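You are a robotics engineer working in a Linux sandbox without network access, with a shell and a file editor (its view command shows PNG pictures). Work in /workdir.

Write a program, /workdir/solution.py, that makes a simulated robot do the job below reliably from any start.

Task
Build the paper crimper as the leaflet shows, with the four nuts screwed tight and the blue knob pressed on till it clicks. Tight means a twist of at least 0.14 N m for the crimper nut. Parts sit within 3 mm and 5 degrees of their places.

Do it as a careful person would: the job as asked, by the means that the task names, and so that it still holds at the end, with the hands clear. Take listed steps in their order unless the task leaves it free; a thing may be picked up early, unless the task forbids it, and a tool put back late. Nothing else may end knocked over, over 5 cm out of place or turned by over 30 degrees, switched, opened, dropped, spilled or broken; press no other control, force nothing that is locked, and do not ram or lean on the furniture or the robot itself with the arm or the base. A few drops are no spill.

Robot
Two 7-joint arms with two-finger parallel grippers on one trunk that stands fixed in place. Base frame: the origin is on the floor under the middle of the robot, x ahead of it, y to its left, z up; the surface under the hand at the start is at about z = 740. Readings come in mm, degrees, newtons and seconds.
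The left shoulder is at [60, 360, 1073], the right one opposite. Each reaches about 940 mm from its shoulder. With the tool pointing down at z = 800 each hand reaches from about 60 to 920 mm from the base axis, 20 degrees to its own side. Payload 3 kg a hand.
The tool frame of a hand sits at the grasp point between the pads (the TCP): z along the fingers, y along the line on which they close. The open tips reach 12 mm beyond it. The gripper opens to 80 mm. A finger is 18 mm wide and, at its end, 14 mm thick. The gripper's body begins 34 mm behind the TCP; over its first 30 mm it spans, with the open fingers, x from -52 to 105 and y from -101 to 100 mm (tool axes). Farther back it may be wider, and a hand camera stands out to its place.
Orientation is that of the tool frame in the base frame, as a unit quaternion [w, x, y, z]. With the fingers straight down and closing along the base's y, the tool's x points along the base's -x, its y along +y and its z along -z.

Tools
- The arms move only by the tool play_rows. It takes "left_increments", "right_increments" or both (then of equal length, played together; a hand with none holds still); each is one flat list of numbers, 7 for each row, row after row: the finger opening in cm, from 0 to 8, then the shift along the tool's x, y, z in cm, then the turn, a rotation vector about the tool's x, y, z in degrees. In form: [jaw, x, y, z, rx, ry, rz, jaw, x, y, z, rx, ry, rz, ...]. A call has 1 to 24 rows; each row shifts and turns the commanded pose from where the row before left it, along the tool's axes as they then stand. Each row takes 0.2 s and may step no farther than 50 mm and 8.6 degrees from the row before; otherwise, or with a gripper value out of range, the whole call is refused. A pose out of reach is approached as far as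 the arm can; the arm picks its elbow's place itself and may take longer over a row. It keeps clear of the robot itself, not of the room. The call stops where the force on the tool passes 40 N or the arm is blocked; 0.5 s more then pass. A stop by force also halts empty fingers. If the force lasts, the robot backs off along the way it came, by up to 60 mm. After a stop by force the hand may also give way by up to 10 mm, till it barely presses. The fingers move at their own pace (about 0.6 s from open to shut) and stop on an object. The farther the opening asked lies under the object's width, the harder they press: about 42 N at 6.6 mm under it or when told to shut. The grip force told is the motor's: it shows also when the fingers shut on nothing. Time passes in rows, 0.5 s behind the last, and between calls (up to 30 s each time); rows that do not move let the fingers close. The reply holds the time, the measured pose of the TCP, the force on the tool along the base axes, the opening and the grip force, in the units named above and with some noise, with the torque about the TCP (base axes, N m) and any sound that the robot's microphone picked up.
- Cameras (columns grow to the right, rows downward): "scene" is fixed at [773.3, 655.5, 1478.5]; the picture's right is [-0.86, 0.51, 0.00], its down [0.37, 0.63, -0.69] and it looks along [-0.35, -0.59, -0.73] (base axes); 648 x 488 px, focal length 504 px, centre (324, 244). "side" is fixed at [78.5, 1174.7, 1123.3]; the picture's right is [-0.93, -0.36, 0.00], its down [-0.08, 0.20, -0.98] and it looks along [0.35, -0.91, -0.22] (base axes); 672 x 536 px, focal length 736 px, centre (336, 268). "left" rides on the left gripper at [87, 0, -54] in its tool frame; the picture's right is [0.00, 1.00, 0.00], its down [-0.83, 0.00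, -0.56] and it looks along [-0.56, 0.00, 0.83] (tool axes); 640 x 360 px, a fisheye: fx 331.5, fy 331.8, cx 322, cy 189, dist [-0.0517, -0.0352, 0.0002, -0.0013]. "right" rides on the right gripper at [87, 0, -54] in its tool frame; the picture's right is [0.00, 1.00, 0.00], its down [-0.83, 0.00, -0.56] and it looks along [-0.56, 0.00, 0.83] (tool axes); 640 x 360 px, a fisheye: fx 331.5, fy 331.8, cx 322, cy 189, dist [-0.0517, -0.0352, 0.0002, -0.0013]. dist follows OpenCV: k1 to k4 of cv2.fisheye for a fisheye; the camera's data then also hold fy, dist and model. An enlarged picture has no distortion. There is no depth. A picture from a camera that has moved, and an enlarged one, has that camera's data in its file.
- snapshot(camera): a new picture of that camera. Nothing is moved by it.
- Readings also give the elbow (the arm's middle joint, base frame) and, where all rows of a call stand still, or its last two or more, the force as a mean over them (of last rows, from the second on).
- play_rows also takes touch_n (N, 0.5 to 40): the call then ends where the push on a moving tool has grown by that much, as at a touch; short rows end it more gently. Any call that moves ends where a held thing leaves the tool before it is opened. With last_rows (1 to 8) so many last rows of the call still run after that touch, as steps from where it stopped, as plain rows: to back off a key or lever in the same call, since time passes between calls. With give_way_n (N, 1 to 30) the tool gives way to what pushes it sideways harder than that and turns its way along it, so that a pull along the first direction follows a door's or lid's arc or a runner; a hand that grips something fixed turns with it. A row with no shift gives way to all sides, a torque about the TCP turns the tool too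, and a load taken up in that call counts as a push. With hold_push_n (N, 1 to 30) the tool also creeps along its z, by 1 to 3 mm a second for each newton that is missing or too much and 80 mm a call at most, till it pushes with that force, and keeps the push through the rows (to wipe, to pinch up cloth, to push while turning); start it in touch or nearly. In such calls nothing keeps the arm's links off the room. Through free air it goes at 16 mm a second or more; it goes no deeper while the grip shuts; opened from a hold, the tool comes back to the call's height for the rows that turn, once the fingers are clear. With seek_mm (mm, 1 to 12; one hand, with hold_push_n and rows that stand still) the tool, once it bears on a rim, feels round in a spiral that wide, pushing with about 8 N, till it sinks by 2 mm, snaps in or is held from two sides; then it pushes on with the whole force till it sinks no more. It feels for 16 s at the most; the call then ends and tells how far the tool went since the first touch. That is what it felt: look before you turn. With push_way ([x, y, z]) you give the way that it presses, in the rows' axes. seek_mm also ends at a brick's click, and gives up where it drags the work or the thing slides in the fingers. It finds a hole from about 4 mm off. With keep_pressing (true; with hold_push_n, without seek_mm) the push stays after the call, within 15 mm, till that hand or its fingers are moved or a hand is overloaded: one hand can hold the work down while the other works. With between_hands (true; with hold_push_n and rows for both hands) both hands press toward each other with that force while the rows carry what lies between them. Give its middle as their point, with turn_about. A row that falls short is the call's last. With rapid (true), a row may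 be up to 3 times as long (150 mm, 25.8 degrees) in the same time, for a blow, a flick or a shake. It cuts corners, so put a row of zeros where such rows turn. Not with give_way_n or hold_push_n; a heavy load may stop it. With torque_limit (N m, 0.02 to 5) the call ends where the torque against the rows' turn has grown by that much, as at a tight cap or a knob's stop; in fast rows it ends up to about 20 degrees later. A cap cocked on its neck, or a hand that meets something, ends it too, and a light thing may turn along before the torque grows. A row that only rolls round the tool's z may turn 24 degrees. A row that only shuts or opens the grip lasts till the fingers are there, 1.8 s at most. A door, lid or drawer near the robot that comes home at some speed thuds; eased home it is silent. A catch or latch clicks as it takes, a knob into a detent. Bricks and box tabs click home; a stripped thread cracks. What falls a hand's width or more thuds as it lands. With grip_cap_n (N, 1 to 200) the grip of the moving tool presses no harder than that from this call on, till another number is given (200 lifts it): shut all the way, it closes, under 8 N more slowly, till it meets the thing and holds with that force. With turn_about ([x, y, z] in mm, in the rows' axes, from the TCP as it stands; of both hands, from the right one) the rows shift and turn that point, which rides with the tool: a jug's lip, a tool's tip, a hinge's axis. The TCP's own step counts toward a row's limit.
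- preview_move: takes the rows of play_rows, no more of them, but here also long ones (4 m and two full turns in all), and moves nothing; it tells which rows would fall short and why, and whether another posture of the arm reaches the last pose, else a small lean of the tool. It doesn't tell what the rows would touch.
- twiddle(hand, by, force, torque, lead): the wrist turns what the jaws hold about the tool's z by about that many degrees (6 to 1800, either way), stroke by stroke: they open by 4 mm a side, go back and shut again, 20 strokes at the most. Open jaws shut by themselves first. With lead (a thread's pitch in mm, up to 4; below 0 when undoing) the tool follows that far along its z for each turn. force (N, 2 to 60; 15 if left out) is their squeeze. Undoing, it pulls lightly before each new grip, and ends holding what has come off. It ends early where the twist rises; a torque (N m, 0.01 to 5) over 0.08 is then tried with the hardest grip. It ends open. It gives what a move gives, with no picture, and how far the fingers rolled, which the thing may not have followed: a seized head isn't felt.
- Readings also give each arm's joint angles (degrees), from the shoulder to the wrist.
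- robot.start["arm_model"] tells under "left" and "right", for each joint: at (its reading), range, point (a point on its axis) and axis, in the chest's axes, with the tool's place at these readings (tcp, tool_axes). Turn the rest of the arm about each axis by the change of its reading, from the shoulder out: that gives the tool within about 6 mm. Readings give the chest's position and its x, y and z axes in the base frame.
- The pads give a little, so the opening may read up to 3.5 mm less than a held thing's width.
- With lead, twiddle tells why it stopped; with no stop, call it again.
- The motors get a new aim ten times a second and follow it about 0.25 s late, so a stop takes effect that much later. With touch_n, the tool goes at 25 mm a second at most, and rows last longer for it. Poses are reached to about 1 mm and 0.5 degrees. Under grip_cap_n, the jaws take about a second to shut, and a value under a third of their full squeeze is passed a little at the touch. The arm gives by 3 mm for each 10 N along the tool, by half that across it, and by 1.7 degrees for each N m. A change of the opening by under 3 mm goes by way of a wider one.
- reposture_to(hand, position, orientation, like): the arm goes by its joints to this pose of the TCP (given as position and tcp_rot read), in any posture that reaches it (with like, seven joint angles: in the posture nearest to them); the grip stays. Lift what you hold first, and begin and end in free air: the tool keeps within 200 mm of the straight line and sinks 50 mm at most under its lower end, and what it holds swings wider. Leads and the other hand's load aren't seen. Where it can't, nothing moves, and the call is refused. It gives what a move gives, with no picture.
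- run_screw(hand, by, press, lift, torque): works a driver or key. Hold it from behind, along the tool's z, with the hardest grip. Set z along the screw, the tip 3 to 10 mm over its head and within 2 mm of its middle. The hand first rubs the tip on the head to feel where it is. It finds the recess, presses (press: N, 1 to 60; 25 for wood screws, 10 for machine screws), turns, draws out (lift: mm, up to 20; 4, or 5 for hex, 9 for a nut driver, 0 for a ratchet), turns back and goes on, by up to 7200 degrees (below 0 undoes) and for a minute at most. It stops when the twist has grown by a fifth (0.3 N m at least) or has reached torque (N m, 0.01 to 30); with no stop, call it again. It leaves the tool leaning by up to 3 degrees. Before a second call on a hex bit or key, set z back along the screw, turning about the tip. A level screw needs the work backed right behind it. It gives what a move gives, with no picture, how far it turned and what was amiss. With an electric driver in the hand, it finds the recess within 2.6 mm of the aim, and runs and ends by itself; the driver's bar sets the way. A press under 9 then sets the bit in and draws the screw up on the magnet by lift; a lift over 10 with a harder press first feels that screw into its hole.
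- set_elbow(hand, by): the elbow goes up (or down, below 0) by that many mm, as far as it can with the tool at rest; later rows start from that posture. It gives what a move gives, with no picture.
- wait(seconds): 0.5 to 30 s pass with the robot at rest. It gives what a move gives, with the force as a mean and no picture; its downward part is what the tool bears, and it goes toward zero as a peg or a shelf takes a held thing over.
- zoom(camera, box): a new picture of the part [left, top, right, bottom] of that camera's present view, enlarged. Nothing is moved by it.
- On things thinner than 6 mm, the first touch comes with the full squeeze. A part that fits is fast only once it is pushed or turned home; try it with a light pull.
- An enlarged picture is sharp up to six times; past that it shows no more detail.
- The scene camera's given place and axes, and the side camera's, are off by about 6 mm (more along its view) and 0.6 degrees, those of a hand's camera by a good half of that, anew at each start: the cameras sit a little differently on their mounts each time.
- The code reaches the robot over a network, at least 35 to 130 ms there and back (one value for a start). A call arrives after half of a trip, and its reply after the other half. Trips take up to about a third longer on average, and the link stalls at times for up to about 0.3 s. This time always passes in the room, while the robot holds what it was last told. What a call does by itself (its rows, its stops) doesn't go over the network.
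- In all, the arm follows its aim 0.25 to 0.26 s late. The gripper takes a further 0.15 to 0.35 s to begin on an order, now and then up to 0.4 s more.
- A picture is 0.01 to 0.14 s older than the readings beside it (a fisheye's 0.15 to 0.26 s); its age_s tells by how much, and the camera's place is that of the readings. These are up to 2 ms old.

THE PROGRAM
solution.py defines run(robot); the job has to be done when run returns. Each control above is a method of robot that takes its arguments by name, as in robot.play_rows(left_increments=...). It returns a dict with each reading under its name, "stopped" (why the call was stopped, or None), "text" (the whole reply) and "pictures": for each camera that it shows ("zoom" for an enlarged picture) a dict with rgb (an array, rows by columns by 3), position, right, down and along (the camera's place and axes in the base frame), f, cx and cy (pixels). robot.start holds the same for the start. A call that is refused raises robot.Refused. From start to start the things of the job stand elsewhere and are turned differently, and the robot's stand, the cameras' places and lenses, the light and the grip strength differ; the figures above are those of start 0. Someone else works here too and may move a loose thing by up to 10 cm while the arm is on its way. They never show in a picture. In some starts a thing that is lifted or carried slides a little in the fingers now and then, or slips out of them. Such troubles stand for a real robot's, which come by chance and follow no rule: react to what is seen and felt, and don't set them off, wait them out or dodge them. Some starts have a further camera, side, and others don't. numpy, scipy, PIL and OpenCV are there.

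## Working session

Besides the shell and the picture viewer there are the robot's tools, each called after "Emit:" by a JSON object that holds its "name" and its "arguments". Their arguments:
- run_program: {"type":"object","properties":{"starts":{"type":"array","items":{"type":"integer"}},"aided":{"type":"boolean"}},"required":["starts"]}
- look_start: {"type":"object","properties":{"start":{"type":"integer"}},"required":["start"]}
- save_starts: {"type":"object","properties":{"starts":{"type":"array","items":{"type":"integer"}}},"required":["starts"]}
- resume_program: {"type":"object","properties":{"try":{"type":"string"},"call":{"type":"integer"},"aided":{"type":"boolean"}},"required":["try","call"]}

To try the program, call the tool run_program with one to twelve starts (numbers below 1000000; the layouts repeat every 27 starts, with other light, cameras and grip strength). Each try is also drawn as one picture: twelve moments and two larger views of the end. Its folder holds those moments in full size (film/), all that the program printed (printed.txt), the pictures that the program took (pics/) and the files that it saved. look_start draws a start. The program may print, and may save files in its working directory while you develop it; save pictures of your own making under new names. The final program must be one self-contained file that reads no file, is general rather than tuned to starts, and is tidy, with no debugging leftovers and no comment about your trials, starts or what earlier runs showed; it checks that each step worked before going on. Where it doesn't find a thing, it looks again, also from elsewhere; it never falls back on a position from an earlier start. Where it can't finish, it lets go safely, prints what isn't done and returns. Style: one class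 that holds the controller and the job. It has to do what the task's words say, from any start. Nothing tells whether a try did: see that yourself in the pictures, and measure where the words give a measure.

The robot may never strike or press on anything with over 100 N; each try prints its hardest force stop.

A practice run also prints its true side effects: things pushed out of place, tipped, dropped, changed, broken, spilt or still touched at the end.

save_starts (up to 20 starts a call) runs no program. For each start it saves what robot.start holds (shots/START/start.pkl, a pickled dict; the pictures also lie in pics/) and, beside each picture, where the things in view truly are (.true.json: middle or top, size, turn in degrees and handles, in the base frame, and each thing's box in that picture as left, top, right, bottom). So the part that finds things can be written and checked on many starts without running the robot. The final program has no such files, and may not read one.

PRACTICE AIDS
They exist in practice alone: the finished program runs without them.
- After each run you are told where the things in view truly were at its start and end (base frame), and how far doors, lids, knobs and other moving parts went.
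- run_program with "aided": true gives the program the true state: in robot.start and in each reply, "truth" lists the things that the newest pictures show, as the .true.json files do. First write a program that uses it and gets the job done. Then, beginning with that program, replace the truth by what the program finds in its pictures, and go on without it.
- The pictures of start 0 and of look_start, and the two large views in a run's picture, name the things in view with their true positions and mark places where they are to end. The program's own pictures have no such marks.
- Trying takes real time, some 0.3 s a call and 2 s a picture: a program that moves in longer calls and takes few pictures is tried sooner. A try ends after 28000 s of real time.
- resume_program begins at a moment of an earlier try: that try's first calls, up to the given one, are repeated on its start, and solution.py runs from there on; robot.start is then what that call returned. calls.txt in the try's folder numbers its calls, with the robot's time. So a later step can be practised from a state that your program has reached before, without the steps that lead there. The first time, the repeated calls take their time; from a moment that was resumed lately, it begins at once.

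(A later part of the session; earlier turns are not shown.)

```bash
cd /workdir; cat src/50_motion.py
```

```text
class CrimperBuilder:
    """The robot's controls, what is known of the table, and the job. A setback raises RuntimeError."""

    def __init__(self, robot):
        self.robot, self.state, self.arms = robot, robot.start, robot.start["arm_model"]
        self.opening = {hand: 80.0 for hand in HANDS}
        self.mount = {hand: MOUNT for hand in HANDS}
        self.level = {}
        self.base = self.board = self.leaflet = self.held = None
        self.sightings, self.dead_ends, self.snags, self.tries = [], [], [], []
        self.surveys, self.clicked = 0, False
        self.steps = make_seats()
        self.seats = [seat for step in self.steps for seat in step]

    # ------------------------------------------------------------ what stands where

    def crimper(self):
        things = [box(self.base, (x - 3, y - 3, 0), (x + 3, y + 3, POST_TOP)) for x, y in POSTS]
        for seat in self.seats:
            if seat.filled:
                things += list(moved(self.base @ seat.frame, part_boxes(seat.kind)))
        return things

    def fixed_things(self):
        if self.base is None:
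            return []
        ground = [box(self.board, (-163, -373, -20), (163, 373, 0)),
                  box(self.board, (-900, -900, -30), (900, 900, -BOARD_THICKNESS)),
                  box(self.board, (-900, WALL_Y - 100, 0), (900, WALL_Y, 900)),
                  box(self.base, (-48, -82, 0), (48, 82, PLATE_TOP))]
        forks = [box(self.board, (x - 16, y - 8, 0), (x + 16, y + 8, 22)) for x, y in FORKS]
        return ground + forks + self.crimper() + list(moved(self.leaflet, LEAFLET_BODY))

    def missing_kinds(self):
        return {seat.kind for seat in self.seats if not seat.filled}

    def sightings_beside(self, boxes):
        """The sightings of parts that are still needed, except for those at these boxes."""
        return [sighting for sighting in self.sightings if sighting.kind in self.missing_kinds()
                and clearance([box(sighting.frame, (0, 0, -20), (0, 0, 10))], boxes) > 13]

    def loose_things(self, but=()):
        """Rough boxes round the parts that were sighted, except for those at the given boxes."""
        return self.snags + [box(one.frame, (*np.negative(FOOTPRINT[one.kind]), -22), (*FOOTPRINT[one.kind], 12))
                             for one in self.sightings_beside(but) if one.score > 0.7]

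    def off_board(self, points):
        """How far points lie outside the board; below 0 where they are on it."""
        return (abs(apply(inv(self.board), points)[..., :2]) - (160, 370)).max(-1)

    # ------------------------------------------------------------ moving

    def tool(self, hand):
        rotation = Rotation.from_quat(np.roll(self.state[hand + "_tcp_rot"], -1)).as_matrix()
        return pose(rotation, self.state[hand + "_position"])

    def joints(self, hand):
        return np.array(self.state[hand + "_joint angles"])

    def gap(self, hand):
        return self.state[hand + "_finger_gap"]

    def load(self, hand):
        """The boxes of what a hand holds, in its own frame."""
        if self.held is None or self.held.hand != hand:
            return []
        return list(moved(self.held.part, part_boxes(self.held.kind)))

    def rows(self, hand, stops, step, step_angle=8.4):
        """The rows that take a hand from where it is through these poses."""
        path = [self.tool(hand)]
        for stop in stops:
            path += line(path[-1], stop, step, step_angle)
        steps = [inv(last) @ tool for last, tool in zip(path, path[1:])]
        return [[self.opening[hand] / 10, *step[:3, 3] / 10, *rotation_vector(step)] for step in steps]

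    def play(self, hand, stops, step=49.0, rest=0, **options):
        """Moves a hand through some poses and rests for some rows; tells whether it got through."""
        rows = self.rows(hand, stops, step) + rest * [[self.opening[hand] / 10] + 6 * [0.0]]
        for first in range(0, len(rows), 24):
            increments = {hand + "_increments": np.ravel(rows[first:first + 24]).tolist()}
            self.state = self.robot.play_rows(**increments, **options)
            sounds = self.state["text"].partition("heard")[2]
            self.clicked |= "snap" in sounds or "click" in sounds
            if self.state["stopped"]:
                return False
        return True

    def move(self, hand, goal, **options):
        return self.play(hand, [goal], **options)

    def feel(self, hand, goal, force=TOUCH):
        """Moves slowly toward a pose until the hand touches something; tells whether it got there."""
        return self.move(hand, goal, step=4, touch_n=force)

    def shifted(self, hand, offset):
        return shift(*offset) @ self.tool(hand)

    def set_fingers(self, hand, opening):
        self.opening[hand] = min(opening, 80)
        self.play(hand, [], rest=3)

    def steady(self, hand):
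        """Waits till a hand has come to rest."""
        for _ in range(4):
            before = self.tool(hand)
            self.play(hand, [], rest=1)
            if norm(self.tool(hand)[:3, 3] - before[:3, 3]) < 0.4:
                return

    def wall(self):
        return WALL_Y + (20 if self.board is None else self.board[1, 3])

    def elbow_room(self, hand, postures):
        """How far an elbow stays from where the arm would touch the wall."""
        return arm_poses(self.arms[hand], postures)[1][:, 3, 1] - self.wall() - 130

    def posture(self, hand, tool):
        """The easiest joint angles for a tool pose, and how awkward they are."""
        ahead, roll = -SIDE[hand] * azimuth(hand, tool[:3, 3]), SIDE[hand] * wrist_of(hand, tool)[2] - 45
        guesses = [(ahead - swivel, 10, swivel, 125, 0, 55, roll) for swivel in (0, 15, -15, 30, -30)]
        postures, costs = solve_arm(self.arms[hand], tool, guesses)
        costs += 15 / np.maximum(self.elbow_room(hand, postures), 1e-3)
        return postures[costs.argmin()], costs.min()

    def reaches(self, hand, *stops):
        """Whether an arm gets with ease through some poses, and to the height above them where it is most cramped."""
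        stops = raised(stops[0], 870), *stops
        postures, costs = zip(*(self.posture(hand, stop) for stop in stops))
        if max(costs) > AWKWARD:
            return False
        self.park(OTHER[hand])
        way = arm_poses(self.arms[hand], np.linspace(self.joints(hand), postures[0], 10)[1:-1])[0]
        rows = self.rows(hand, [*way, *stops], 400, 90)
        return "fall short" not in self.robot.preview_move(**{hand + "_increments": np.ravel(rows).tolist()})["text"]

    def route(self, hand, goal):
        """The poses and postures of a way from above a hand to above a goal, over the loose parts and clear of all."""
        arm = self.arms[hand]
        shape = HAND_BODY + finger_boxes(max(self.opening[hand], self.gap(hand))) + self.load(hand)
        things = self.fixed_things() + [box(np.eye(4), (0, -900, 0), (1200, 900, TABLE_Z + 42))]
        for height, bow in CROSSINGS:
            start, end = raised(self.tool(hand), height), raised(goal, height)
            first, (last, cost) = solve_arm(arm, start, [self.joints(hand)])[0][0], self.posture(hand, end)
            postures = sweep(arm, first, last, bow)
            tools = [start, *arm_poses(arm, postures)[0][1:-1], end]
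            checks = [start] + [tool for pair in zip(tools, tools[1:]) for tool in line(*pair, 22)]
            if (cost < 5 * AWKWARD and self.elbow_room(hand, postures[1:]).min() > 5
                    and all(clearance(moved(tool, shape), things) > 18 for tool in checks)):
                return tools, postures
        raise RuntimeError(f"there is no clear way for the {hand} hand")

    def go(self, hand, goal):
        """Takes a hand to a pose in short legs, for the elbow wanders sideways and has to be brought back."""
        tools, postures = self.route(hand, goal)
        for first in range(0, len(tools), 9):
            posture = postures[first:first + 9][-1]
            if not self.play(hand, tools[first:first + 9]):
                raise RuntimeError(f"the {hand} hand was stopped on its way: {self.state['stopped']}")
            if abs(self.joints(hand) - posture).max() > 15:
                with suppress(self.robot.Refused):
                    self.state = self.robot.reposture_to(hand=hand, position=self.state[hand + "_position"],
                                                         orientation=self.state[hand + "_tcp_rot"], like=posture.tolist())
        if tools[-1][2, 3] > goal[2, 3]:
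            self.move(hand, goal)
        miss = inv(self.tool(hand)) @ goal
        if norm(miss[:3, 3]) > 12 or norm(rotation_vector(miss)) > 4:
            raise RuntimeError(f"the {hand} hand did not get where it was sent")

    def park(self, hand):
        parking = tool_pose((400, 480, 1020) if hand == "left" else (450, max(-480, self.wall() + 200), 1020))
        if norm(parking[:3, 3] - self.tool(hand)[:3, 3]) > 30:
            self.go(hand, parking)

    def travel(self, hand, goal):
        """Takes a hand to a pose and brings it to rest there, with the other hand out of the way."""
        self.park(OTHER[hand])
        self.go(hand, goal)
        self.steady(hand)
```

```bash
cd /workdir; cat src/60_looking.py
```

```text
    # ------------------------------------------------------------ looking

    def picture(self, hand, points=None):
        """A picture from a hand's camera, enlarged to the region that holds these points."""
        if points is not None:
            lens = self.robot.start["pictures"][hand]
            pixels = to_pixels(lens, apply(inv(self.tool(hand) @ self.mount[hand]), points))
            size, side = np.array(lens["rgb"].shape[1::-1]), max(np.ptp(pixels, axis=0).max(), 60)
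            if side <= size.min():
                corner = np.clip((pixels.min(0) + pixels.max(0) - side) / 2, 0, size - side)
                return self.robot.zoom(camera=hand, box=[int(v) for v in (*corner, *corner + side)])["pictures"]["zoom"]
        return self.robot.snapshot(camera=hand)["pictures"][hand]

    def view_of(self, hand, picture, grain=1.0, shading=1.0):
        tool = pose((camera_of(picture) @ inv(MOUNT))[:3, :3], self.tool(hand)[:3, 3])
        view = make_view(picture, tool, self.mount[hand], grain, shading)
        return without(view, moved(tool, finger_boxes(self.gap(hand))))

    def close_views(self, hand, kind, points):
        """A coarse and a fine view of a thing that lies among these points."""
        picture = self.picture(hand, points)
        detail = picture["f"] / norm(np.mean(points, 0) - picture["position"])
        return [self.view_of(hand, picture, max(1, detail / wanted), SHADING[kind])
                for wanted in (2.3 if kind == NUT else 1.5, 4)]

    def measure(self, hand, kind, guess, spread, axes=np.eye(4), hidden=()):
        """Fits a thing near a guess from where the hand stands, first coarsely and then finely."""
        margin = (2 * max(spread[:3]) + 3) * np.r_[np.eye(3), -np.eye(3)]
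        points = (apply(guess, MODELS[kind].edges[0])[:, None] + margin).reshape(-1, 3)
        coarse, fine = (without(view, hidden) for view in self.close_views(hand, kind, points))
        found = fit(kind, [coarse], guess, spread, axes)
        found.frame, found.view = fit(kind, [fine], found.frame, spread, axes, search=False).frame, fine
        return found

    def measure_base(self, hand):
        """Measures where the base stands now, for it slides easily."""
        guess = shift(*self.base[:2, 3], self.level[hand]) @ turn(z=heading(self.base))
        for spread in (2, 8, 20):
            found = self.measure(hand, BASE, guess, (spread, spread, 0.2, 0.05, 0.05, spread / 2),
                                 hidden=moved(self.tool(hand), self.load(hand)))
            if found.score > 0.4:
                self.base = shift(*found.frame[:2, 3], self.level[hand]) @ turn(z=heading(found.frame))
                return
        raise RuntimeError("the base is not where it was")

    def measure_held(self):
        """Measures how the part sits in the fingers, where it may have slid."""
        held, tool, fits = self.held, self.tool(self.held.hand), []
        self.check_grip()
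        for spread in (1, 4):
            fits.append(self.measure(held.hand, held.kind, tool @ held.part,
                                     (2 * spread, 0.3, spread, 0.4, 2.5 * spread, 0.4), tool))
            if fits[0].score > 0.65:
                break
        found = fits[-1] if fits[-1].score > fits[0].score + 0.06 else fits[0]
        if found.score < 0.3:
            raise RuntimeError(f"the {held.kind} has turned in the fingers")
        held.part = inv(found.view.tool) @ found.frame

    def height_in(self, hand, seat):
        """How far a part is seen short of its seat. If no look shows it, the seat counts as empty again."""
        spread = (*0.7 + 3 * abs(seat.way), 1, 10 if seat.kind == KNOB else 1, 1)
        for twist in (None, 0, 50, -50):
            if twist is not None:
                middle = apply(self.base, seat.frame[:3, 3])
                self.travel(hand, facing(middle, 200, azimuth(hand, middle) + twist))
                self.measure_base(hand)
            for height in np.arange(2, min(seat.engaged, 30) + 8, 8):
                found = self.measure(hand, seat.kind, self.base @ shift(*-height * seat.way) @ seat.frame, spread, self.base)
                miss = (seat.frame - inv(self.base) @ found.frame)[:3, 3]
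                if found.score > SEEN[seat.kind] and miss @ seat.way > -4 and norm(np.cross(miss, seat.way)) < 4:
                    return miss @ seat.way
        seat.filled = False
        raise RuntimeError(f"the {seat.kind} is not seen in its place")

    def calibrate(self, hand):
        """Finds out how a camera sits on its hand by looking at the base from all round."""
        middle, fits = apply(self.base, (0, 0, POST_TOP)), []
        ahead = azimuth(hand, middle)
        for distance, twist, swing, aside in CALIBRATION_STOPS:
            stop = facing(middle, distance, ahead + twist, apply(turn(z=ahead), swing), 27) @ shift(y=aside)
            if self.reaches(hand, stop):
                self.travel(hand, stop)
                fits.append(self.measure(hand, BASE, self.base, (6, 6, 5, 0.5, 0.5, 2)))
        fits = [found for found in fits if found.score > 0.5]
        if len(fits) < 4:
            raise RuntimeError(f"the {hand} camera has too few good views of the base")
        self.mount[hand], self.base = calibrated(fits, self.base)
        self.level[hand] = self.base[2, 3]
        self.board[2, 3], self.leaflet[2, 3] = self.level[hand], self.level[hand] - BOARD_THICKNESS

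    # ------------------------------------------------------------ finding

    def survey(self):
        """Looks over the whole table, each time from other places, and notes where everything is."""
        dx, dy = SURVEY_SHIFTS[self.surveys % len(SURVEY_SHIFTS)]
        self.surveys, views = self.surveys + 1, []
        for hand, x, y in SURVEY_STOPS:
            self.opening[hand] = 80
            distance, swing = (440, 0) if x > 500 else (400, 25)
            self.travel(hand, facing((x + dx, y + dy, TABLE_Z + 10), distance, swing=(0, swing, 0)))
            views.append(self.view_of(hand, self.picture(hand)))
        level = np.mean(list(self.level.values()) or TABLE_Z + BOARD_THICKNESS)
        guesses = [shift(*greenest_place(views)[:2], level) @ turn(z=angle) @ shift(y=aside)
                   for angle, aside in ((0, 0), (0, 25), (0, -25), (15, 0), (-15, 0))]
        guesses += [] if self.base is None else [self.base]
        found = max((fit(BASE, views, guess, (10, 10, 0.5, 0.05, 0.05, 5)) for guess in guesses),
                    key=lambda option: option.score)
        if found.score < 0.3:
            raise RuntimeError("the base was not found")
        self.base = shift(*found.frame[:2, 3], level) @ turn(z=heading(found.frame))
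        self.board = fit(BOARD, views, self.base, (12, 12, 0.1, 0.01, 0.01, 2)).frame
        self.leaflet = fit(LEAFLET, views, self.board @ shift(165, 0, -BOARD_THICKNESS), (1, 40, 0.1, 0.01, 0.3, 1.5)).frame
        self.sightings = []
        for view in views:
            self.note(view)

    def note(self, view):
        """Spots parts in a view. They replace earlier sightings where it sees well, and are returned."""
        features, steepness = from_above(without(view, self.crimper() + list(moved(self.leaflet, LEAFLET_FACE))))
        wood = (self.off_board(MAP) < -10) & (abs(apply(inv(self.board), MAP)[..., 1]) > 125) & (steepness > 0.5)
        if wood.sum() < 300:
            return []
        masks = colour_masks(features, np.median(features[wood], 0))
        fresh = [sighting for kind in self.missing_kinds() for sighting in spot(kind, masks[kind] * (steepness > 0.6))]
        well_seen = cv2.erode(np.float32(steepness), np.ones((35, 35))) > 0.8
        self.sightings = fresh + [old for old in self.sightings if not well_seen[map_cell(old.frame)]]
        return fresh

    def misses_at(self, sighting):
        return sum(kind == sighting.kind and apart(frame, sighting.frame) < 25 for kind, frame in self.dead_ends)

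    def promise(self, sighting):
        """How likely a sighting is to be a part: less so far from the board, above all toward the robot."""
        far_off = max(0, self.off_board(sighting.frame[:3, 3]) - 40)
        toward_robot = sighting.frame[0, 3] < self.board[0, 3] - 200
        return sighting.score - far_off / (50 if toward_robot else 250) - 0.3 * self.misses_at(sighting)

    def viewpoints(self, point, span, skip):
        """A hand and two poses side by side from which it sees a place; the best ones may be skipped."""
        options, things, crimper = [], self.fixed_things(), self.crimper()
        for hand, twist, (ahead, swing) in product(HANDS, (0, 45, -45, 90, -90), ((26, 0), (38, 0), (38, 20))):
            tool = facing(point, 205 + span / 2, twist, turn(z=twist)[:3, 1] * swing, ahead)
            pair = sorted((tool @ shift(y=side * 45) for side in (1, -1)), key=lambda stop: apart(stop, self.tool(hand)))
            sight = [box(shift(*place), (-12, -12, -6), (12, 12, 6))
                     for stop in pair for place in np.linspace(point, (stop @ MOUNT)[:3, 3], 12)[1:]]
            cost = (strain(hand, np.array(pair)).max() + abs(point[1] - SHOULDER[1] * SIDE[hand]) / 500
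                    + abs(twist) / 200 + (ahead + swing) / 100 + (clearance(sight, crimper) < 0))
            options.append((cost, hand, pair))
        for _, hand, pair in sorted(options, key=lambda option: option[0])[2 * skip:]:
            if all(clearance(moved(stop, HAND_BODY), things) > 20 for stop in pair) and self.reaches(hand, *pair):
                return hand, pair
        return None, []

    def inspect(self, sighting):
        """The pose of the part at a sighting, from two close looks, or None if there is none."""
        kind, patch, eye, views = sighting.kind, sighting.frame, None, []
        span = max(HALF[kind]) + 18 + 20 * (kind in ROLLERS)
        hand, stops = self.viewpoints(patch[:3, 3], span, self.misses_at(sighting))
        for stop in stops:
            self.opening[hand] = 80
            self.travel(hand, stop)
            near = [fresh for fresh in self.note(self.view_of(hand, self.picture(hand)))
                    if fresh.kind == kind and apart(fresh.frame, sighting.frame) < 30]
            if near:
                patch, eye = max(near, key=lambda fresh: fresh.score).frame, apply(self.tool(hand), MOUNT[:3, 3])
            views.append(self.close_views(hand, kind, apply(patch, span * np.r_[np.eye(3), -np.eye(3)]))[0])
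        if eye is None:
            return None
        sunk = np.clip(self.off_board(patch[:3, 3]) / 30 + 0.5, 0, 1)
        on_plate = all(abs((inv(self.base) @ patch)[:2, 3]) < (48, 82))
        ground = self.board[2, 3] - sunk * BOARD_THICKNESS + on_plate * PLATE_TOP
        return lying_pose(kind, views, patch, unit(patch[:3, 3] - eye), ground)

    def find(self, kind):
        """The pose of a loose part of this kind."""
        for least in (0.55, 0.4, 0.25):
            for _ in range(5):
                best = max((one for one in self.sightings if one.kind == kind), key=self.promise, default=None)
                if best is None or self.promise(best) < least:
                    break
                frame = self.inspect(best)
                if frame is not None:
                    return frame
                self.dead_ends.append((kind, best.frame))
            self.survey()
        raise RuntimeError(f"no {kind} was found")
```

```bash
cd /workdir; cat src/70_handling.py
```

```text
    # ------------------------------------------------------------ planning

    def tries_of(self, hand, tool):
        """How often a hand has tried in vain to fetch a part with about this grasp."""
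        return sum(one.hand == hand and apart(one.tool, tool) < 15 and norm(rotation_vector(inv(one.tool) @ tool)) < 25
                   for one in self.tries)

    def holds(self, kind, frame):
        """The ways to pick a part up that clear all fixed things, each with a cost."""
        fixed, loose, found = self.fixed_things(), self.loose_things(but=moved(frame, part_boxes(kind))), []
        for grasp, width, cost in grasps(kind):
            lean = lean_of(-(frame @ grasp)[:3, 2])
            if lean > 55 or abs((frame @ grasp)[2, 1]) > 0.35:
                continue
            shape = HAND_BODY + finger_boxes(width + FINGER_ROOM)
            for back in (0, 2.5, 5):
                tool = frame @ grasp @ shift(z=-back)
                if clearance(moved(tool, shape), fixed) > 1.5:
                    cost += (lean / 45) ** 2 + back / 15 + max(0, 3 - clearance(moved(tool, shape), loose)) / 15
                    found += [SimpleNamespace(kind=kind, hand=hand, tool=tool, part=inv(tool) @ frame, width=width,
                                              cost=cost + strain(hand, tool) + self.tries_of(hand, tool) / 3,
                                              reached=None) for hand in HANDS]
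                    break
        return found

    def release_height(self, hold, seat, frame, neighbours):
        """How near to its seat the hand can bring a part before the hand touches anything."""
        shape, things = HAND_BODY + finger_boxes(hold.width + FINGER_ROOM), self.fixed_things() + neighbours
        for height in np.arange(np.ceil(seat.engaged), -1, -1):
            if clearance(moved(self.base @ shift(*-seat.way * height) @ frame @ inv(hold.part), shape), things) < 2:
                return height + 1
        return 0

    def has_room(self, hold, goal, frame):
        """Whether a hand can bring a part into a goal and let go of it there."""
        if goal.seat:
            return self.release_height(hold, goal.seat, inv(self.base) @ frame, goal.neighbours) <= goal.seat.slide
        hand = list(moved(frame @ inv(hold.part), HAND_BODY + finger_boxes(hold.width + FINGER_ROOM)))
        part = list(moved(frame, part_boxes(hold.kind)))
        return (clearance(hand, self.fixed_things()) > 2 and clearance(part, self.crimper()) > 15
                and clearance(hand + part, goal.neighbours) > 0)

    def options(self, holds, goals):
        """Yields holds, goals and poses of the part in them that leave the hand room, the easiest first."""
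        if not holds or not goals:
            return
        targets = [(goal, goal.frame @ likeness) for goal in goals for likeness in likenesses(holds[0].kind)]
        frames, prices = np.array([frame for _, frame in targets]), np.array([goal.cost for goal, _ in targets])
        costs = []
        for hold in holds:
            tools = frames @ inv(hold.part)
            leans, strains = lean_of(-tools[:, :3, 2]), strain(hold.hand, tools)
            usable = (leans < 80) & (strains < 1) & (tools[:, 2, 0] > -0.55) & (abs(tools[:, 2, 1]) < 0.35)
            if goals[0].seat:
                usable &= (tools[:, 2, 0] > -0.3) & (hold.kind != KNOB or hold.hand == "right")
            costs.append(np.where(usable, hold.cost + prices + 1.2 * (leans / 45) ** 2 + strains, np.inf))
        costs = np.array(costs)
        for i, j in zip(*np.unravel_index(np.argsort(costs, axis=None)[:3000], costs.shape)):
            if costs[i, j] < np.inf and holds[i].reached is not False and self.has_room(holds[i], *targets[j]):
                yield holds[i], *targets[j]

    def choose(self, options):
        """The first of these options that the arm can reach, or None."""
        for hold, goal, frame in islice(options, 30):
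            hold.reached = hold.reached or self.reaches(hold.hand, hold.tool)
            tool = frame @ inv(hold.part)
            if hold.reached and self.reaches(hold.hand, tool):
                return hold, goal, frame
        return None

    def free_spots(self, kind, roll, neighbours):
        """Goals on the emptiest spots of the board for a part that is rolled so far from upright."""
        def cost_of(spot):
            room = min(apart(spot, thing) - thing[3, :2].max() / 2 for thing in neighbours + self.crimper())
            efforts = [strain(hand, tool_pose(spot[:3, 3], azimuth(hand, spot[:3, 3]))) for hand in HANDS]
            return max(0, 110 - room) / 40 + max(efforts)

        def lying(spot, frame):
            return shift(z=spot[2, 3] - lowest_point(kind, frame)) @ frame

        spots, goals = [self.board @ shift(x, y) for x in (-115, -65, -15, 35) for y in range(-120, 321, 40)], []
        for spot, angle in product(sorted(spots, key=cost_of)[:8], range(0, 360, 30)):
            cost, rest = cost_of(spot), lying(spot, spot @ turn(z=angle) @ turn(x=roll))
            goals += [SimpleNamespace(frame=lying(spot, rest @ turn(x=tilt)), rest=rest, seat=None,
                                      cost=cost + abs(tilt) / 30, neighbours=neighbours) for tilt in (0, 15, -15)]
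        return goals

    def choose_spot(self, holds, neighbours, seats=()):
        """A plan to put a part down on a free spot, if possible so that it can go on into a seat from there."""
        verdicts = {}

        def leads_on(goal):
            key = goal.rest.tobytes()
            if key not in verdicts:
                verdicts[key] = any(self.options(self.holds(holds[0].kind, goal.rest), seats))
            return verdicts[key]

        for picky, roll in product((True, False) if seats else (False,), (0, 90, 180)):
            if holds and (holds[0].kind not in ROLLERS or roll == 90):
                options = self.options(holds, self.free_spots(holds[0].kind, roll, neighbours))
                plan = self.choose(option for option in options if not picky or leads_on(option[1]))
                if plan:
                    return plan
        return None

    # ------------------------------------------------------------ handling

    def check_grip(self):
        if not -4.5 < self.gap(self.held.hand) - self.held.width < 2.5:
            raise RuntimeError(f"the {self.held.kind} is not held as it should be")

    def pick(self, hold):
        hand, kind = hold.hand, hold.kind
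        closing = hold.tool[:3, 1]
        near = shift(*16 * unit(Z - closing * closing[2]))
        self.opening[hand] = 80
        self.travel(hand, shift(z=40) @ near @ hold.tool)
        frame = hold.tool @ hold.part
        found = self.measure(hand, kind, frame, (1.5, 1.5, 0.7, 1, 1, 2))
        if found.score < 0.3 or apart(found.frame, frame) > 5:
            self.note(self.view_of(hand, self.picture(hand)))
            raise RuntimeError(f"the {kind} is no longer where it was")
        frame[:3, 3] = found.frame[:3, 3]
        grasp = frame @ inv(hold.part)
        self.opening[hand] = min(80, hold.width + FINGER_ROOM)
        self.move(hand, shift(z=22) @ near @ grasp, rest=1)
        if self.feel(hand, near @ grasp):
            self.feel(hand, grasp)
        if self.tool(hand)[2, 3] > grasp[2, 3] + 4:
            self.snags += list(moved(self.shifted(hand, -5 * Z), finger_boxes(self.gap(hand))))
            self.move(hand, shift(z=40) @ near @ grasp)
            raise RuntimeError(f"a finger met something beside the {kind}")
        hold.part[:3, 3] = (inv(self.tool(hand)) @ frame)[:3, 3] * (1, 0, 1)
        self.set_fingers(hand, 0)
        self.held, self.snags, hold.origin = hold, [], frame
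        self.move(hand, self.shifted(hand, 15 * Z), step=8)
        self.move(hand, self.shifted(hand, 45 * Z))
        self.check_grip()
        self.sightings = self.sightings_beside(moved(frame, part_boxes(kind)))

    def let_go(self):
        held, self.held = self.held, None
        self.set_fingers(held.hand, max(held.width, self.gap(held.hand)) + FINGER_ROOM)

    def put_down(self, frame):
        hand, kind, goal = self.held.hand, self.held.kind, frame @ inv(self.held.part)
        self.travel(hand, shift(z=45) @ goal)
        self.feel(hand, shift(z=-4) @ goal, 3)
        self.let_go()
        self.move(hand, self.shifted(hand, 60 * Z), step=20)
        self.sightings.append(SimpleNamespace(kind=kind, frame=shift(*frame[:2, 3], MAP[0, 0, 2]), score=1.1))

    def insert(self, seat, frame):
        """Brings the held part into its seat, where it is to have this pose in the crimper's frame."""
        held, hand = self.held, self.held.hand

        def aim(height):
            return self.base @ shift(*-seat.way * height) @ frame @ inv(held.part)

        def height_now():
            return (frame - inv(self.base) @ self.tool(hand) @ held.part)[:3, 3] @ seat.way

        def lookout():
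            return raised(aim(seat.engaged + 12), self.base[2, 3] + POST_TOP + 35)

        self.travel(hand, lookout())
        for attempt in range(3):
            self.measure_base(hand)
            self.measure_held()
            release = self.release_height(held, seat, frame, self.loose_things())
            if release > seat.slide + 3:
                raise RuntimeError(f"the {seat.kind} sits too badly in the fingers")
            way, depth = self.base[:3, :3] @ seat.way, release or -1.5
            self.move(hand, aim(seat.engaged + 12), step=15)
            if seat.kind == KNOB:
                self.back_up()
            if all(self.feel(hand, aim(seat.engaged + gap)) for gap in (8, 5, 2)):
                self.feel(hand, aim(depth))
            if attempt and height_now() > seat.engaged - 3:
                self.play(hand, [], rest=3, hold_push_n=8, seek_mm=3, push_way=(way @ self.tool(hand)[:3, :3]).tolist())
            if release + 3 < height_now() < seat.engaged - 3:
                self.feel(hand, self.shifted(hand, way * (height_now() - depth)), 2 * TOUCH)
            if seat.kind == KNOB and height_now() < seat.engaged - 3:
                self.press_till_click(hand, way)
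            home = self.clicked if seat.kind == KNOB else height_now() < max(release + 4, seat.slide)
            # A part that slips from the fingers here may well drop into its seat; a look will tell.
            seat.filled = home or self.gap(hand) < held.width / 2
            if seat.filled:
                self.let_go()
            self.move(hand, self.shifted(hand, -way * (seat.engaged + 12 - height_now())), step=15)
            if seat.kind == KNOB:
                self.move("left", self.shifted("left", 30 * way))
            self.move(hand, lookout())
            if seat.filled:
                return
            self.steady(hand)
        raise RuntimeError(f"the {seat.kind} does not go into its place")

    def back_up(self):
        """Sets the left fingertips against the far bearings, so that the knob's push does not move the base."""
        def against(distance):
            return self.base @ tool_pose((0, POST_Y + distance, 46), 90, (-60, 0, 0))

        self.opening["left"], self.clicked = 24, False
        self.go("left", against(45))
        self.move("left", against(15), step=2, touch_n=3)

    def press_till_click(self, hand, way):
        for force in (15, 28):
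            if not self.clicked:
                self.move(hand, self.shifted(hand, 15 * way), step=1.5, touch_n=force)

    def over(self, seat, height):
        """The tool pose that points down at a seated part from this far above its top."""
        top = -lowest_point(seat.kind, pose(seat.frame[:3, :3]))
        return tool_pose(apply(self.base, seat.frame[:3, 3] + (top + height) * Z))

    def hand_for(self, tool):
        return min(HANDS, key=lambda hand: strain(hand, tool) + apart(self.tool(hand), tool) / 2000)

    def settle(self, seat):
        """Sees that a part has reached its seat, and nudges it down with the fingertips where it hangs."""
        hand = min(HANDS, key=lambda one: apart(self.tool(one), self.base @ seat.frame))
        self.set_fingers(hand, 80)
        height = self.height_in(hand, seat)
        if height < 3:
            return
        if seat.kind != KNOB:
            hand = self.hand_for(self.over(seat, 0))
            self.opening[hand] = 0
            self.travel(hand, self.over(seat, POST_TOP + 35 - seat.frame[2, 3]))
            self.feel(hand, self.over(seat, 11), 2 * TOUCH)
            self.move(hand, self.over(seat, POST_TOP + 35 - seat.frame[2, 3]), step=15)
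        raise RuntimeError(f"the {seat.kind} has not reached its place")

    def tighten(self, seat):
        """Runs a nut down its thread until it is tight, and sees that it has reached the cap."""
        seat.frame[2, 3], tight = TIGHT_NUT_Z, False
        hand = self.hand_for(self.over(seat, 0))
        for torque in TORQUES:
            self.opening[hand] = ROUND_GRIP[NUT][2] + FINGER_ROOM
            self.travel(hand, self.over(seat, 40))
            self.measure_base(hand)
            height = max(0, self.height_in(hand, seat) - 1)
            if tight and height < 2:
                return
            self.go(hand, self.over(seat, 40))
            if all(self.feel(hand, self.over(seat, height + gap)) for gap in (16, 8, 0)):
                self.state = self.robot.twiddle(hand=hand, by=1800, force=15, torque=torque, lead=1.0)
                tight = "rose to the torque" in self.state["text"]
        raise RuntimeError("a nut does not get tight")
```

```bash
cd /workdir; cat src/80_job.py; cat dev.py; cat mk.sh
```

```text
    # ------------------------------------------------------------ the job

    def get_ready(self):
        self.survey()
        for hand in HANDS:
            self.calibrate(hand)

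    def add_part(self, seats):
        """Fetches a part and sets it into one of these seats, which is returned."""
        kind = seats[0].kind
        for _ in range(4):
            frame = self.find(kind)
            holds, neighbours = self.holds(kind, frame), self.loose_things(but=moved(frame, part_boxes(kind)))
            goals = [SimpleNamespace(frame=self.base @ seat.frame, seat=seat, cost=0, neighbours=neighbours)
                     for seat in seats if not seat.filled]
            plan = self.choose(self.options(holds, goals)) or self.choose_spot(holds, neighbours, goals)
            if plan is None:
                self.dead_ends.append((kind, frame))
                continue
            hold, goal, frame = plan
            self.tries.append(hold)
            self.pick(hold)
            if goal.seat:
                self.insert(goal.seat, inv(self.base) @ frame)
                return goal.seat
            self.put_down(frame)
        raise RuntimeError(f"no {kind} can be taken up")

    def fill(self, seats):
        """Gets one more part of a step into its seat and checks it there."""
        seat = next((one for one in seats if one.filled and not one.done), None) or self.add_part(seats)
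        if seat.kind == NUT:
            self.tighten(seat)
        else:
            self.settle(seat)
        seat.done, self.tries = True, []

    def free_hands(self):
        """Puts down whatever is still held after a setback: on a free spot, or else where it lay."""
        if self.held and self.gap(self.held.hand) < 3:
            self.held = None
        if self.held:
            self.held.reached = True
            plan = self.choose_spot([self.held], self.loose_things())
            self.put_down(plan[2] if plan else self.held.origin)

    def persist(self, step, *arguments):
        """Does a step, and after a setback does it again with free hands."""
        for attempts_left in range(6, -1, -1):
            try:
                self.free_hands()
                if attempts_left in (3, 1):
                    self.survey()
                return step(*arguments)
            except (RuntimeError, self.robot.Refused) as setback:
                if not attempts_left:
                    raise RuntimeError(setback) from setback

    def withdraw(self):
        for hand in HANDS:
            self.park(hand)

    def build(self):
        try:
            self.persist(self.get_ready)
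            for seats in self.steps:
                for _ in seats:
                    self.persist(self.fill, seats)
            print("The paper crimper is built.")
        except RuntimeError as setback:
            print(f"Stopped: {setback}. Not done:", ", ".join(seat.kind for seat in self.seats if not seat.done))
        try:
            self.persist(self.withdraw)
        except RuntimeError as setback:
            print(f"The hands are not clear: {setback}.")


def run(robot):
    CrimperBuilder(robot).build()


# ================================================================ development harness
import time as _time, traceback as _tb, pickle as _pk
np.set_printoptions(precision=1, suppress=True, linewidth=200)
_LOG = open("log.txt", "w"); _CALLS = open("calls.pkl", "wb")
_NAMES = {NUT: "crimper nut", KNOB: "winding knob", BASE: "crimper base"}
class _Proxy:
    def __init__(s, r):
        s.r, s.start, s.Refused, s.t, s.n, s.truth = r, r.start, r.Refused, 0, 0, r.start.get("truth", [])
    def log(s, *a):
        print(f"[{s.n:4d} {s.t:6.1f}]", *a, file=_LOG, flush=True)
    def __getattr__(s, name):
        f = getattr(s.r, name)
        def call(**k):
            s.n += 1
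            try: r = f(**k)
            except s.Refused as e:
                s.log("   REFUSED", name, str(e)[:300]); raise
            s.t = r.get("t", s.t)
            if name not in ("preview_move", "zoom", "snapshot"):
                _pk.dump((s.n, name, k, {x: v for x, v in r.items() if x not in ("pictures", "truth")}), _CALLS); _CALLS.flush()
            if r.get("truth"): s.truth = r["truth"]
            tx = r["text"]
            if name == "preview_move" and "fall short" in tx: s.log("   preview", list(k)[0][:5], tx[:260].replace("\n", " | "))
            if r.get("stopped"):
                h = [x for x in HANDS if x + "_increments" in k or k.get("hand") == x][0]
                s.log("   stopped:", str(r["stopped"])[:70], "at", np.array(r[h + "_position"]), "F", np.array(r[h + "_force"]))
            extra = [l for l in tx.split("\n") if l and not l.startswith(("t:", "left_", "right_", "chest", "truth", "left joints", "right joints", "stopped in row"))]
            if name not in ("preview_move", "zoom", "snapshot") and extra and not (r.get("stopped") and len(extra) == 1): s.log("   text", name, " | ".join(extra)[:400])
            return r
        return call

def _draw(v, kind, frame, name):
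    im = np.exp(v.features @ inv(FEATURE_MIX * np.float32([SHADING.get(kind, 1), 1, 1]))) - 15
    im = cv2.resize(np.uint8(np.clip(im, 0, 255))[:, :, ::-1], None, fx=2, fy=2).copy()
    px, ac, sh = outline(MODELS[kind], v, frame[None])
    for p, a in zip(px[0][sh[0]], ac[0][sh[0]]):
        t = a[::-1] * (1, -1) * 1.2
        cv2.line(im, tuple(map(int, (p + .5 - t) * 32 - 8)), tuple(map(int, (p + .5 + t) * 32 - 8)), (0, 255, 0), 1, cv2.LINE_AA, 4)
    cv2.imwrite(name, im, [cv2.IMWRITE_JPEG_QUALITY, 85])

def tool_coordinates(hand, tool):
    return np.r_[tool[:3, 3], np.degrees(np.arctan2(-tool[1, 0] - tool[0, 1], tool[1, 1] - tool[0, 0])), unit(np.cross(-Z, tool[:3, 2])) * lean_of(-tool[:3, 2])]
_lying_pose = lying_pose
class Dev(CrimperBuilder):
    def log(s, *a): s.robot.log(*a)
    def true(s, kind, p):
        c = [t for t in s.robot.truth if t["name"] == _NAMES.get(kind, kind)]
        if not c: return ""
        t = min(c, key=lambda t: norm(np.array(t["centre"]) - p))
        return f"| err {p - t['centre']} tyaw {t['yaw']} ttilt {t.get('tilt')}"
    def show(s, kind, f):
        p = apply(f, (0, 0, 49 if kind == BASE else -13 if kind == DRIVE else 0))
        return f"{f[:3, 3]} head {heading(f):.1f} lean {lean_of(f[:3, 2]):.1f} {s.true(kind, p)}"
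    def picture(s, hand, points=None):
        p = super().picture(hand, points); s.last_pic = p
        s.shots = getattr(s, "shots", [])[-3:] + [dict(pic={k: v for k, v in p.items() if k != "rgb"}, png=cv2.imencode(".png", p["rgb"])[1], tool=s.tool(hand), hand=hand, mount=s.mount[hand], gap=s.gap(hand))]
        return p
    def measure(s, hand, kind, guess, spread, axes=np.eye(4), hidden=()):
        f = super().measure(hand, kind, guess, spread, axes, hidden)
        s.log(f"  measure {hand} {kind} sc {f.score:.2f} d {f.frame[:3, 3] - guess[:3, 3]} r {rotation_vector(f.frame @ inv(guess))} ->", s.show(kind, f.frame))
        _draw(f.view, kind, f.frame, f"m{s.robot.n:04d}.jpg")
        _pk.dump(dict(n=s.robot.n, pic={k: v for k, v in s.last_pic.items() if k != "rgb"}, png=cv2.imencode(".png", s.last_pic["rgb"])[1], hand=hand, kind=kind, guess=guess, spread=spread, axes=axes, hidden=hidden,
                      tool=f.view.tool, mount=s.mount[hand], gap=s.gap(hand), frame=f.frame, truth=s.robot.truth), open(f"m{s.robot.n:04d}.pkl", "wb")) if KEEP else None
        return f
    def calibrate(s, hand):
        super().calibrate(hand)
        d = inv(MOUNT) @ s.mount[hand]
        s.log("calibrated", hand, d[:3, 3], np.round(rotation_vector(d) * 10), "base", s.show(BASE, s.base))
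    def survey(s):
        s.log("survey"); super().survey()
        s.log("surveyed base", s.show(BASE, s.base), "board", s.board[:3, 3], "leaflet", s.leaflet[:3, 3])
        for k in s.missing_kinds(): s.log("  sightings", k, "; ".join(f"{x.frame[0, 3]:.0f},{x.frame[1, 3]:.0f} {s.promise(x):.2f}" for x in sorted(s.sightings, key=lambda x: -s.promise(x)) if x.kind == k and s.promise(x) > .45))
    def inspect(s, x):
        global lying_pose
        def spy(kind, views, patch, sight, ground):
            if KEEP: _pk.dump(dict(kind=kind, shots=s.shots, patch=patch, sight=sight, ground=ground, truth=s.robot.truth, board=s.board), open(f"i{s.robot.n:04d}.pkl", "wb"))
            f = _lying_pose(kind, views, patch, sight, ground)
            if f is not None: s.log(f"   lying score {fit(kind, views, f, (1, 1, 1, 1, 1, 1), search=False).score:.2f} off {norm(np.cross(f[:3, 3] - patch[:3, 3], sight)):.1f}")
            return f
        lying_pose = spy
        f = super().inspect(x)
        s.log(f" inspect {x.kind} {x.frame[:2, 3]} sc {x.score:.2f} ->", None if f is None else s.show(x.kind, f))
        return f
    def choose(s, options):
        t0 = _time.process_time(); p = super().choose(options)
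        if p is None: s.log(f" choose none {_time.process_time() - t0:.1f}s")
        else:
            h, g, f = p; tool = f @ inv(h.part)
            s.log(f" choose {h.hand} w {h.width:.0f} cost {h.cost:.2f} pick {tool_coordinates(h.hand, h.tool)} place {tool_coordinates(h.hand, tool)} {'seat' if g.seat else 'SPOT'} {_time.process_time() - t0:.1f}s")
        return p
    def feel(s, hand, goal, force=TOUCH):
        ok = super().feel(hand, goal, force)
        s.log(f"   feel {ok} off {s.tool(hand)[:3, 3] - goal[:3, 3]} rot {rotation_vector(s.tool(hand) @ inv(goal))} F {np.array(s.state[hand + '_force'])}")
        return ok
    def height_in(s, hand, seat):
        h = super().height_in(hand, seat); s.log(f"  height_in {h:.1f}"); return h
    def pick(s, hold):
        super().pick(hold); s.log(f" picked gap {s.gap(hold.hand)}")
    def let_go(s):
        s.log(f" let_go gap {s.gap(s.held.hand)} part", s.show(s.held.kind, s.tool(s.held.hand) @ s.held.part)); super().let_go()
    def tighten(s, seat):
        if SKIP_TIGHTEN and sum(x.done for x in s.seats if x.kind == NUT) >= SKIP_TIGHTEN - 1: return
        super().tighten(seat)
    def probe(s):
        for seat in [x for x in s.seats if x.kind == NUT and x.done]:
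            hand = s.hand_for(s.over(seat, 0)); s.opening[hand] = 31
            s.travel(hand, s.over(seat, 40)); s.measure_base(hand); s.go(hand, s.over(seat, 40))
            for gap in (16, 8, 0): s.feel(hand, s.over(seat, gap + 0.5))
            def tq():
                v = []
                for _ in range(5): s.play(hand, [], rest=1); v.append(s.state[hand + "_wrist_torque"][2])
                return np.mean(v)
            out = [tq()]
            s.state = s.robot.play_rows(**{hand + "_increments": [0] * 21}, grip_cap_n=200); s.opening[hand] = 0
            out.append(tq()); g = s.state[hand + "_grasp_force"]
            for a in (-1, -1, -2, -4, -8, -8, -8, -8, 8, 8, 8, 8, 4, 4, 4, 4):
                s.state = s.robot.play_rows(**{hand + "_increments": [0, 0, 0, 0, 0, 0, a / 2] * 2}); out.append(tq())
            s.log("PROBE", hand, "grip", g, " ".join(f"{v:.3f}" for v in out))
            s.set_fingers(hand, 31); s.move(hand, s.shifted(hand, 40 * Z))
    def withdraw(s):
        if PROBE and s.robot.n % 1 == 0 and not getattr(s, "probed", 0): s.probed = 1; s.probe()
        super().withdraw()
    def persist(s, step, *a):
        def logged(*a):
            s.log("STEP", step.__name__, (a[0][0] if isinstance(a[0], list) else a[0]).kind if a else "", f"cpu {_time.process_time():.0f} wall {_time.time() - _T0:.0f}")
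            try: return step(*a)
            except (RuntimeError, s.robot.Refused) as e:
                s.log("SETBACK", e); s.setbacks = getattr(s, "setbacks", 0) + 1
                if s.setbacks > MAX_SETBACKS: raise KeyboardInterrupt
                raise
        if s.robot.t > MAX_T: raise KeyboardInterrupt
        return super().persist(logged, *a)

_T0 = _time.time()
def run(robot):
    d = Dev(_Proxy(robot))
    try: d.build()
    except KeyboardInterrupt: print("dev stop")
    except Exception:
        d.log(_tb.format_exc()); print(_tb.format_exc()[-600:])
    print("setbacks", getattr(d, "setbacks", 0), "done", sum(x.done for x in d.seats), "t", d.robot.t)
#!/bin/bash
# mk.sh            -> clean solution.py ; mk.sh dev "OPTS" -> with harness
cd /workdir
cat src/[1-8]*.py > solution.py
if [ "$1" = dev ]; then echo -e "\nKEEP=True; PROBE=False; SKIP_TIGHTEN=0; MAX_SETBACKS=8; MAX_T=1e9; $2" >> solution.py; cat dev.py >> solution.py; fi
python -c "import ast;ast.parse(open('solution.py').read())"; wc -l solution.py
```

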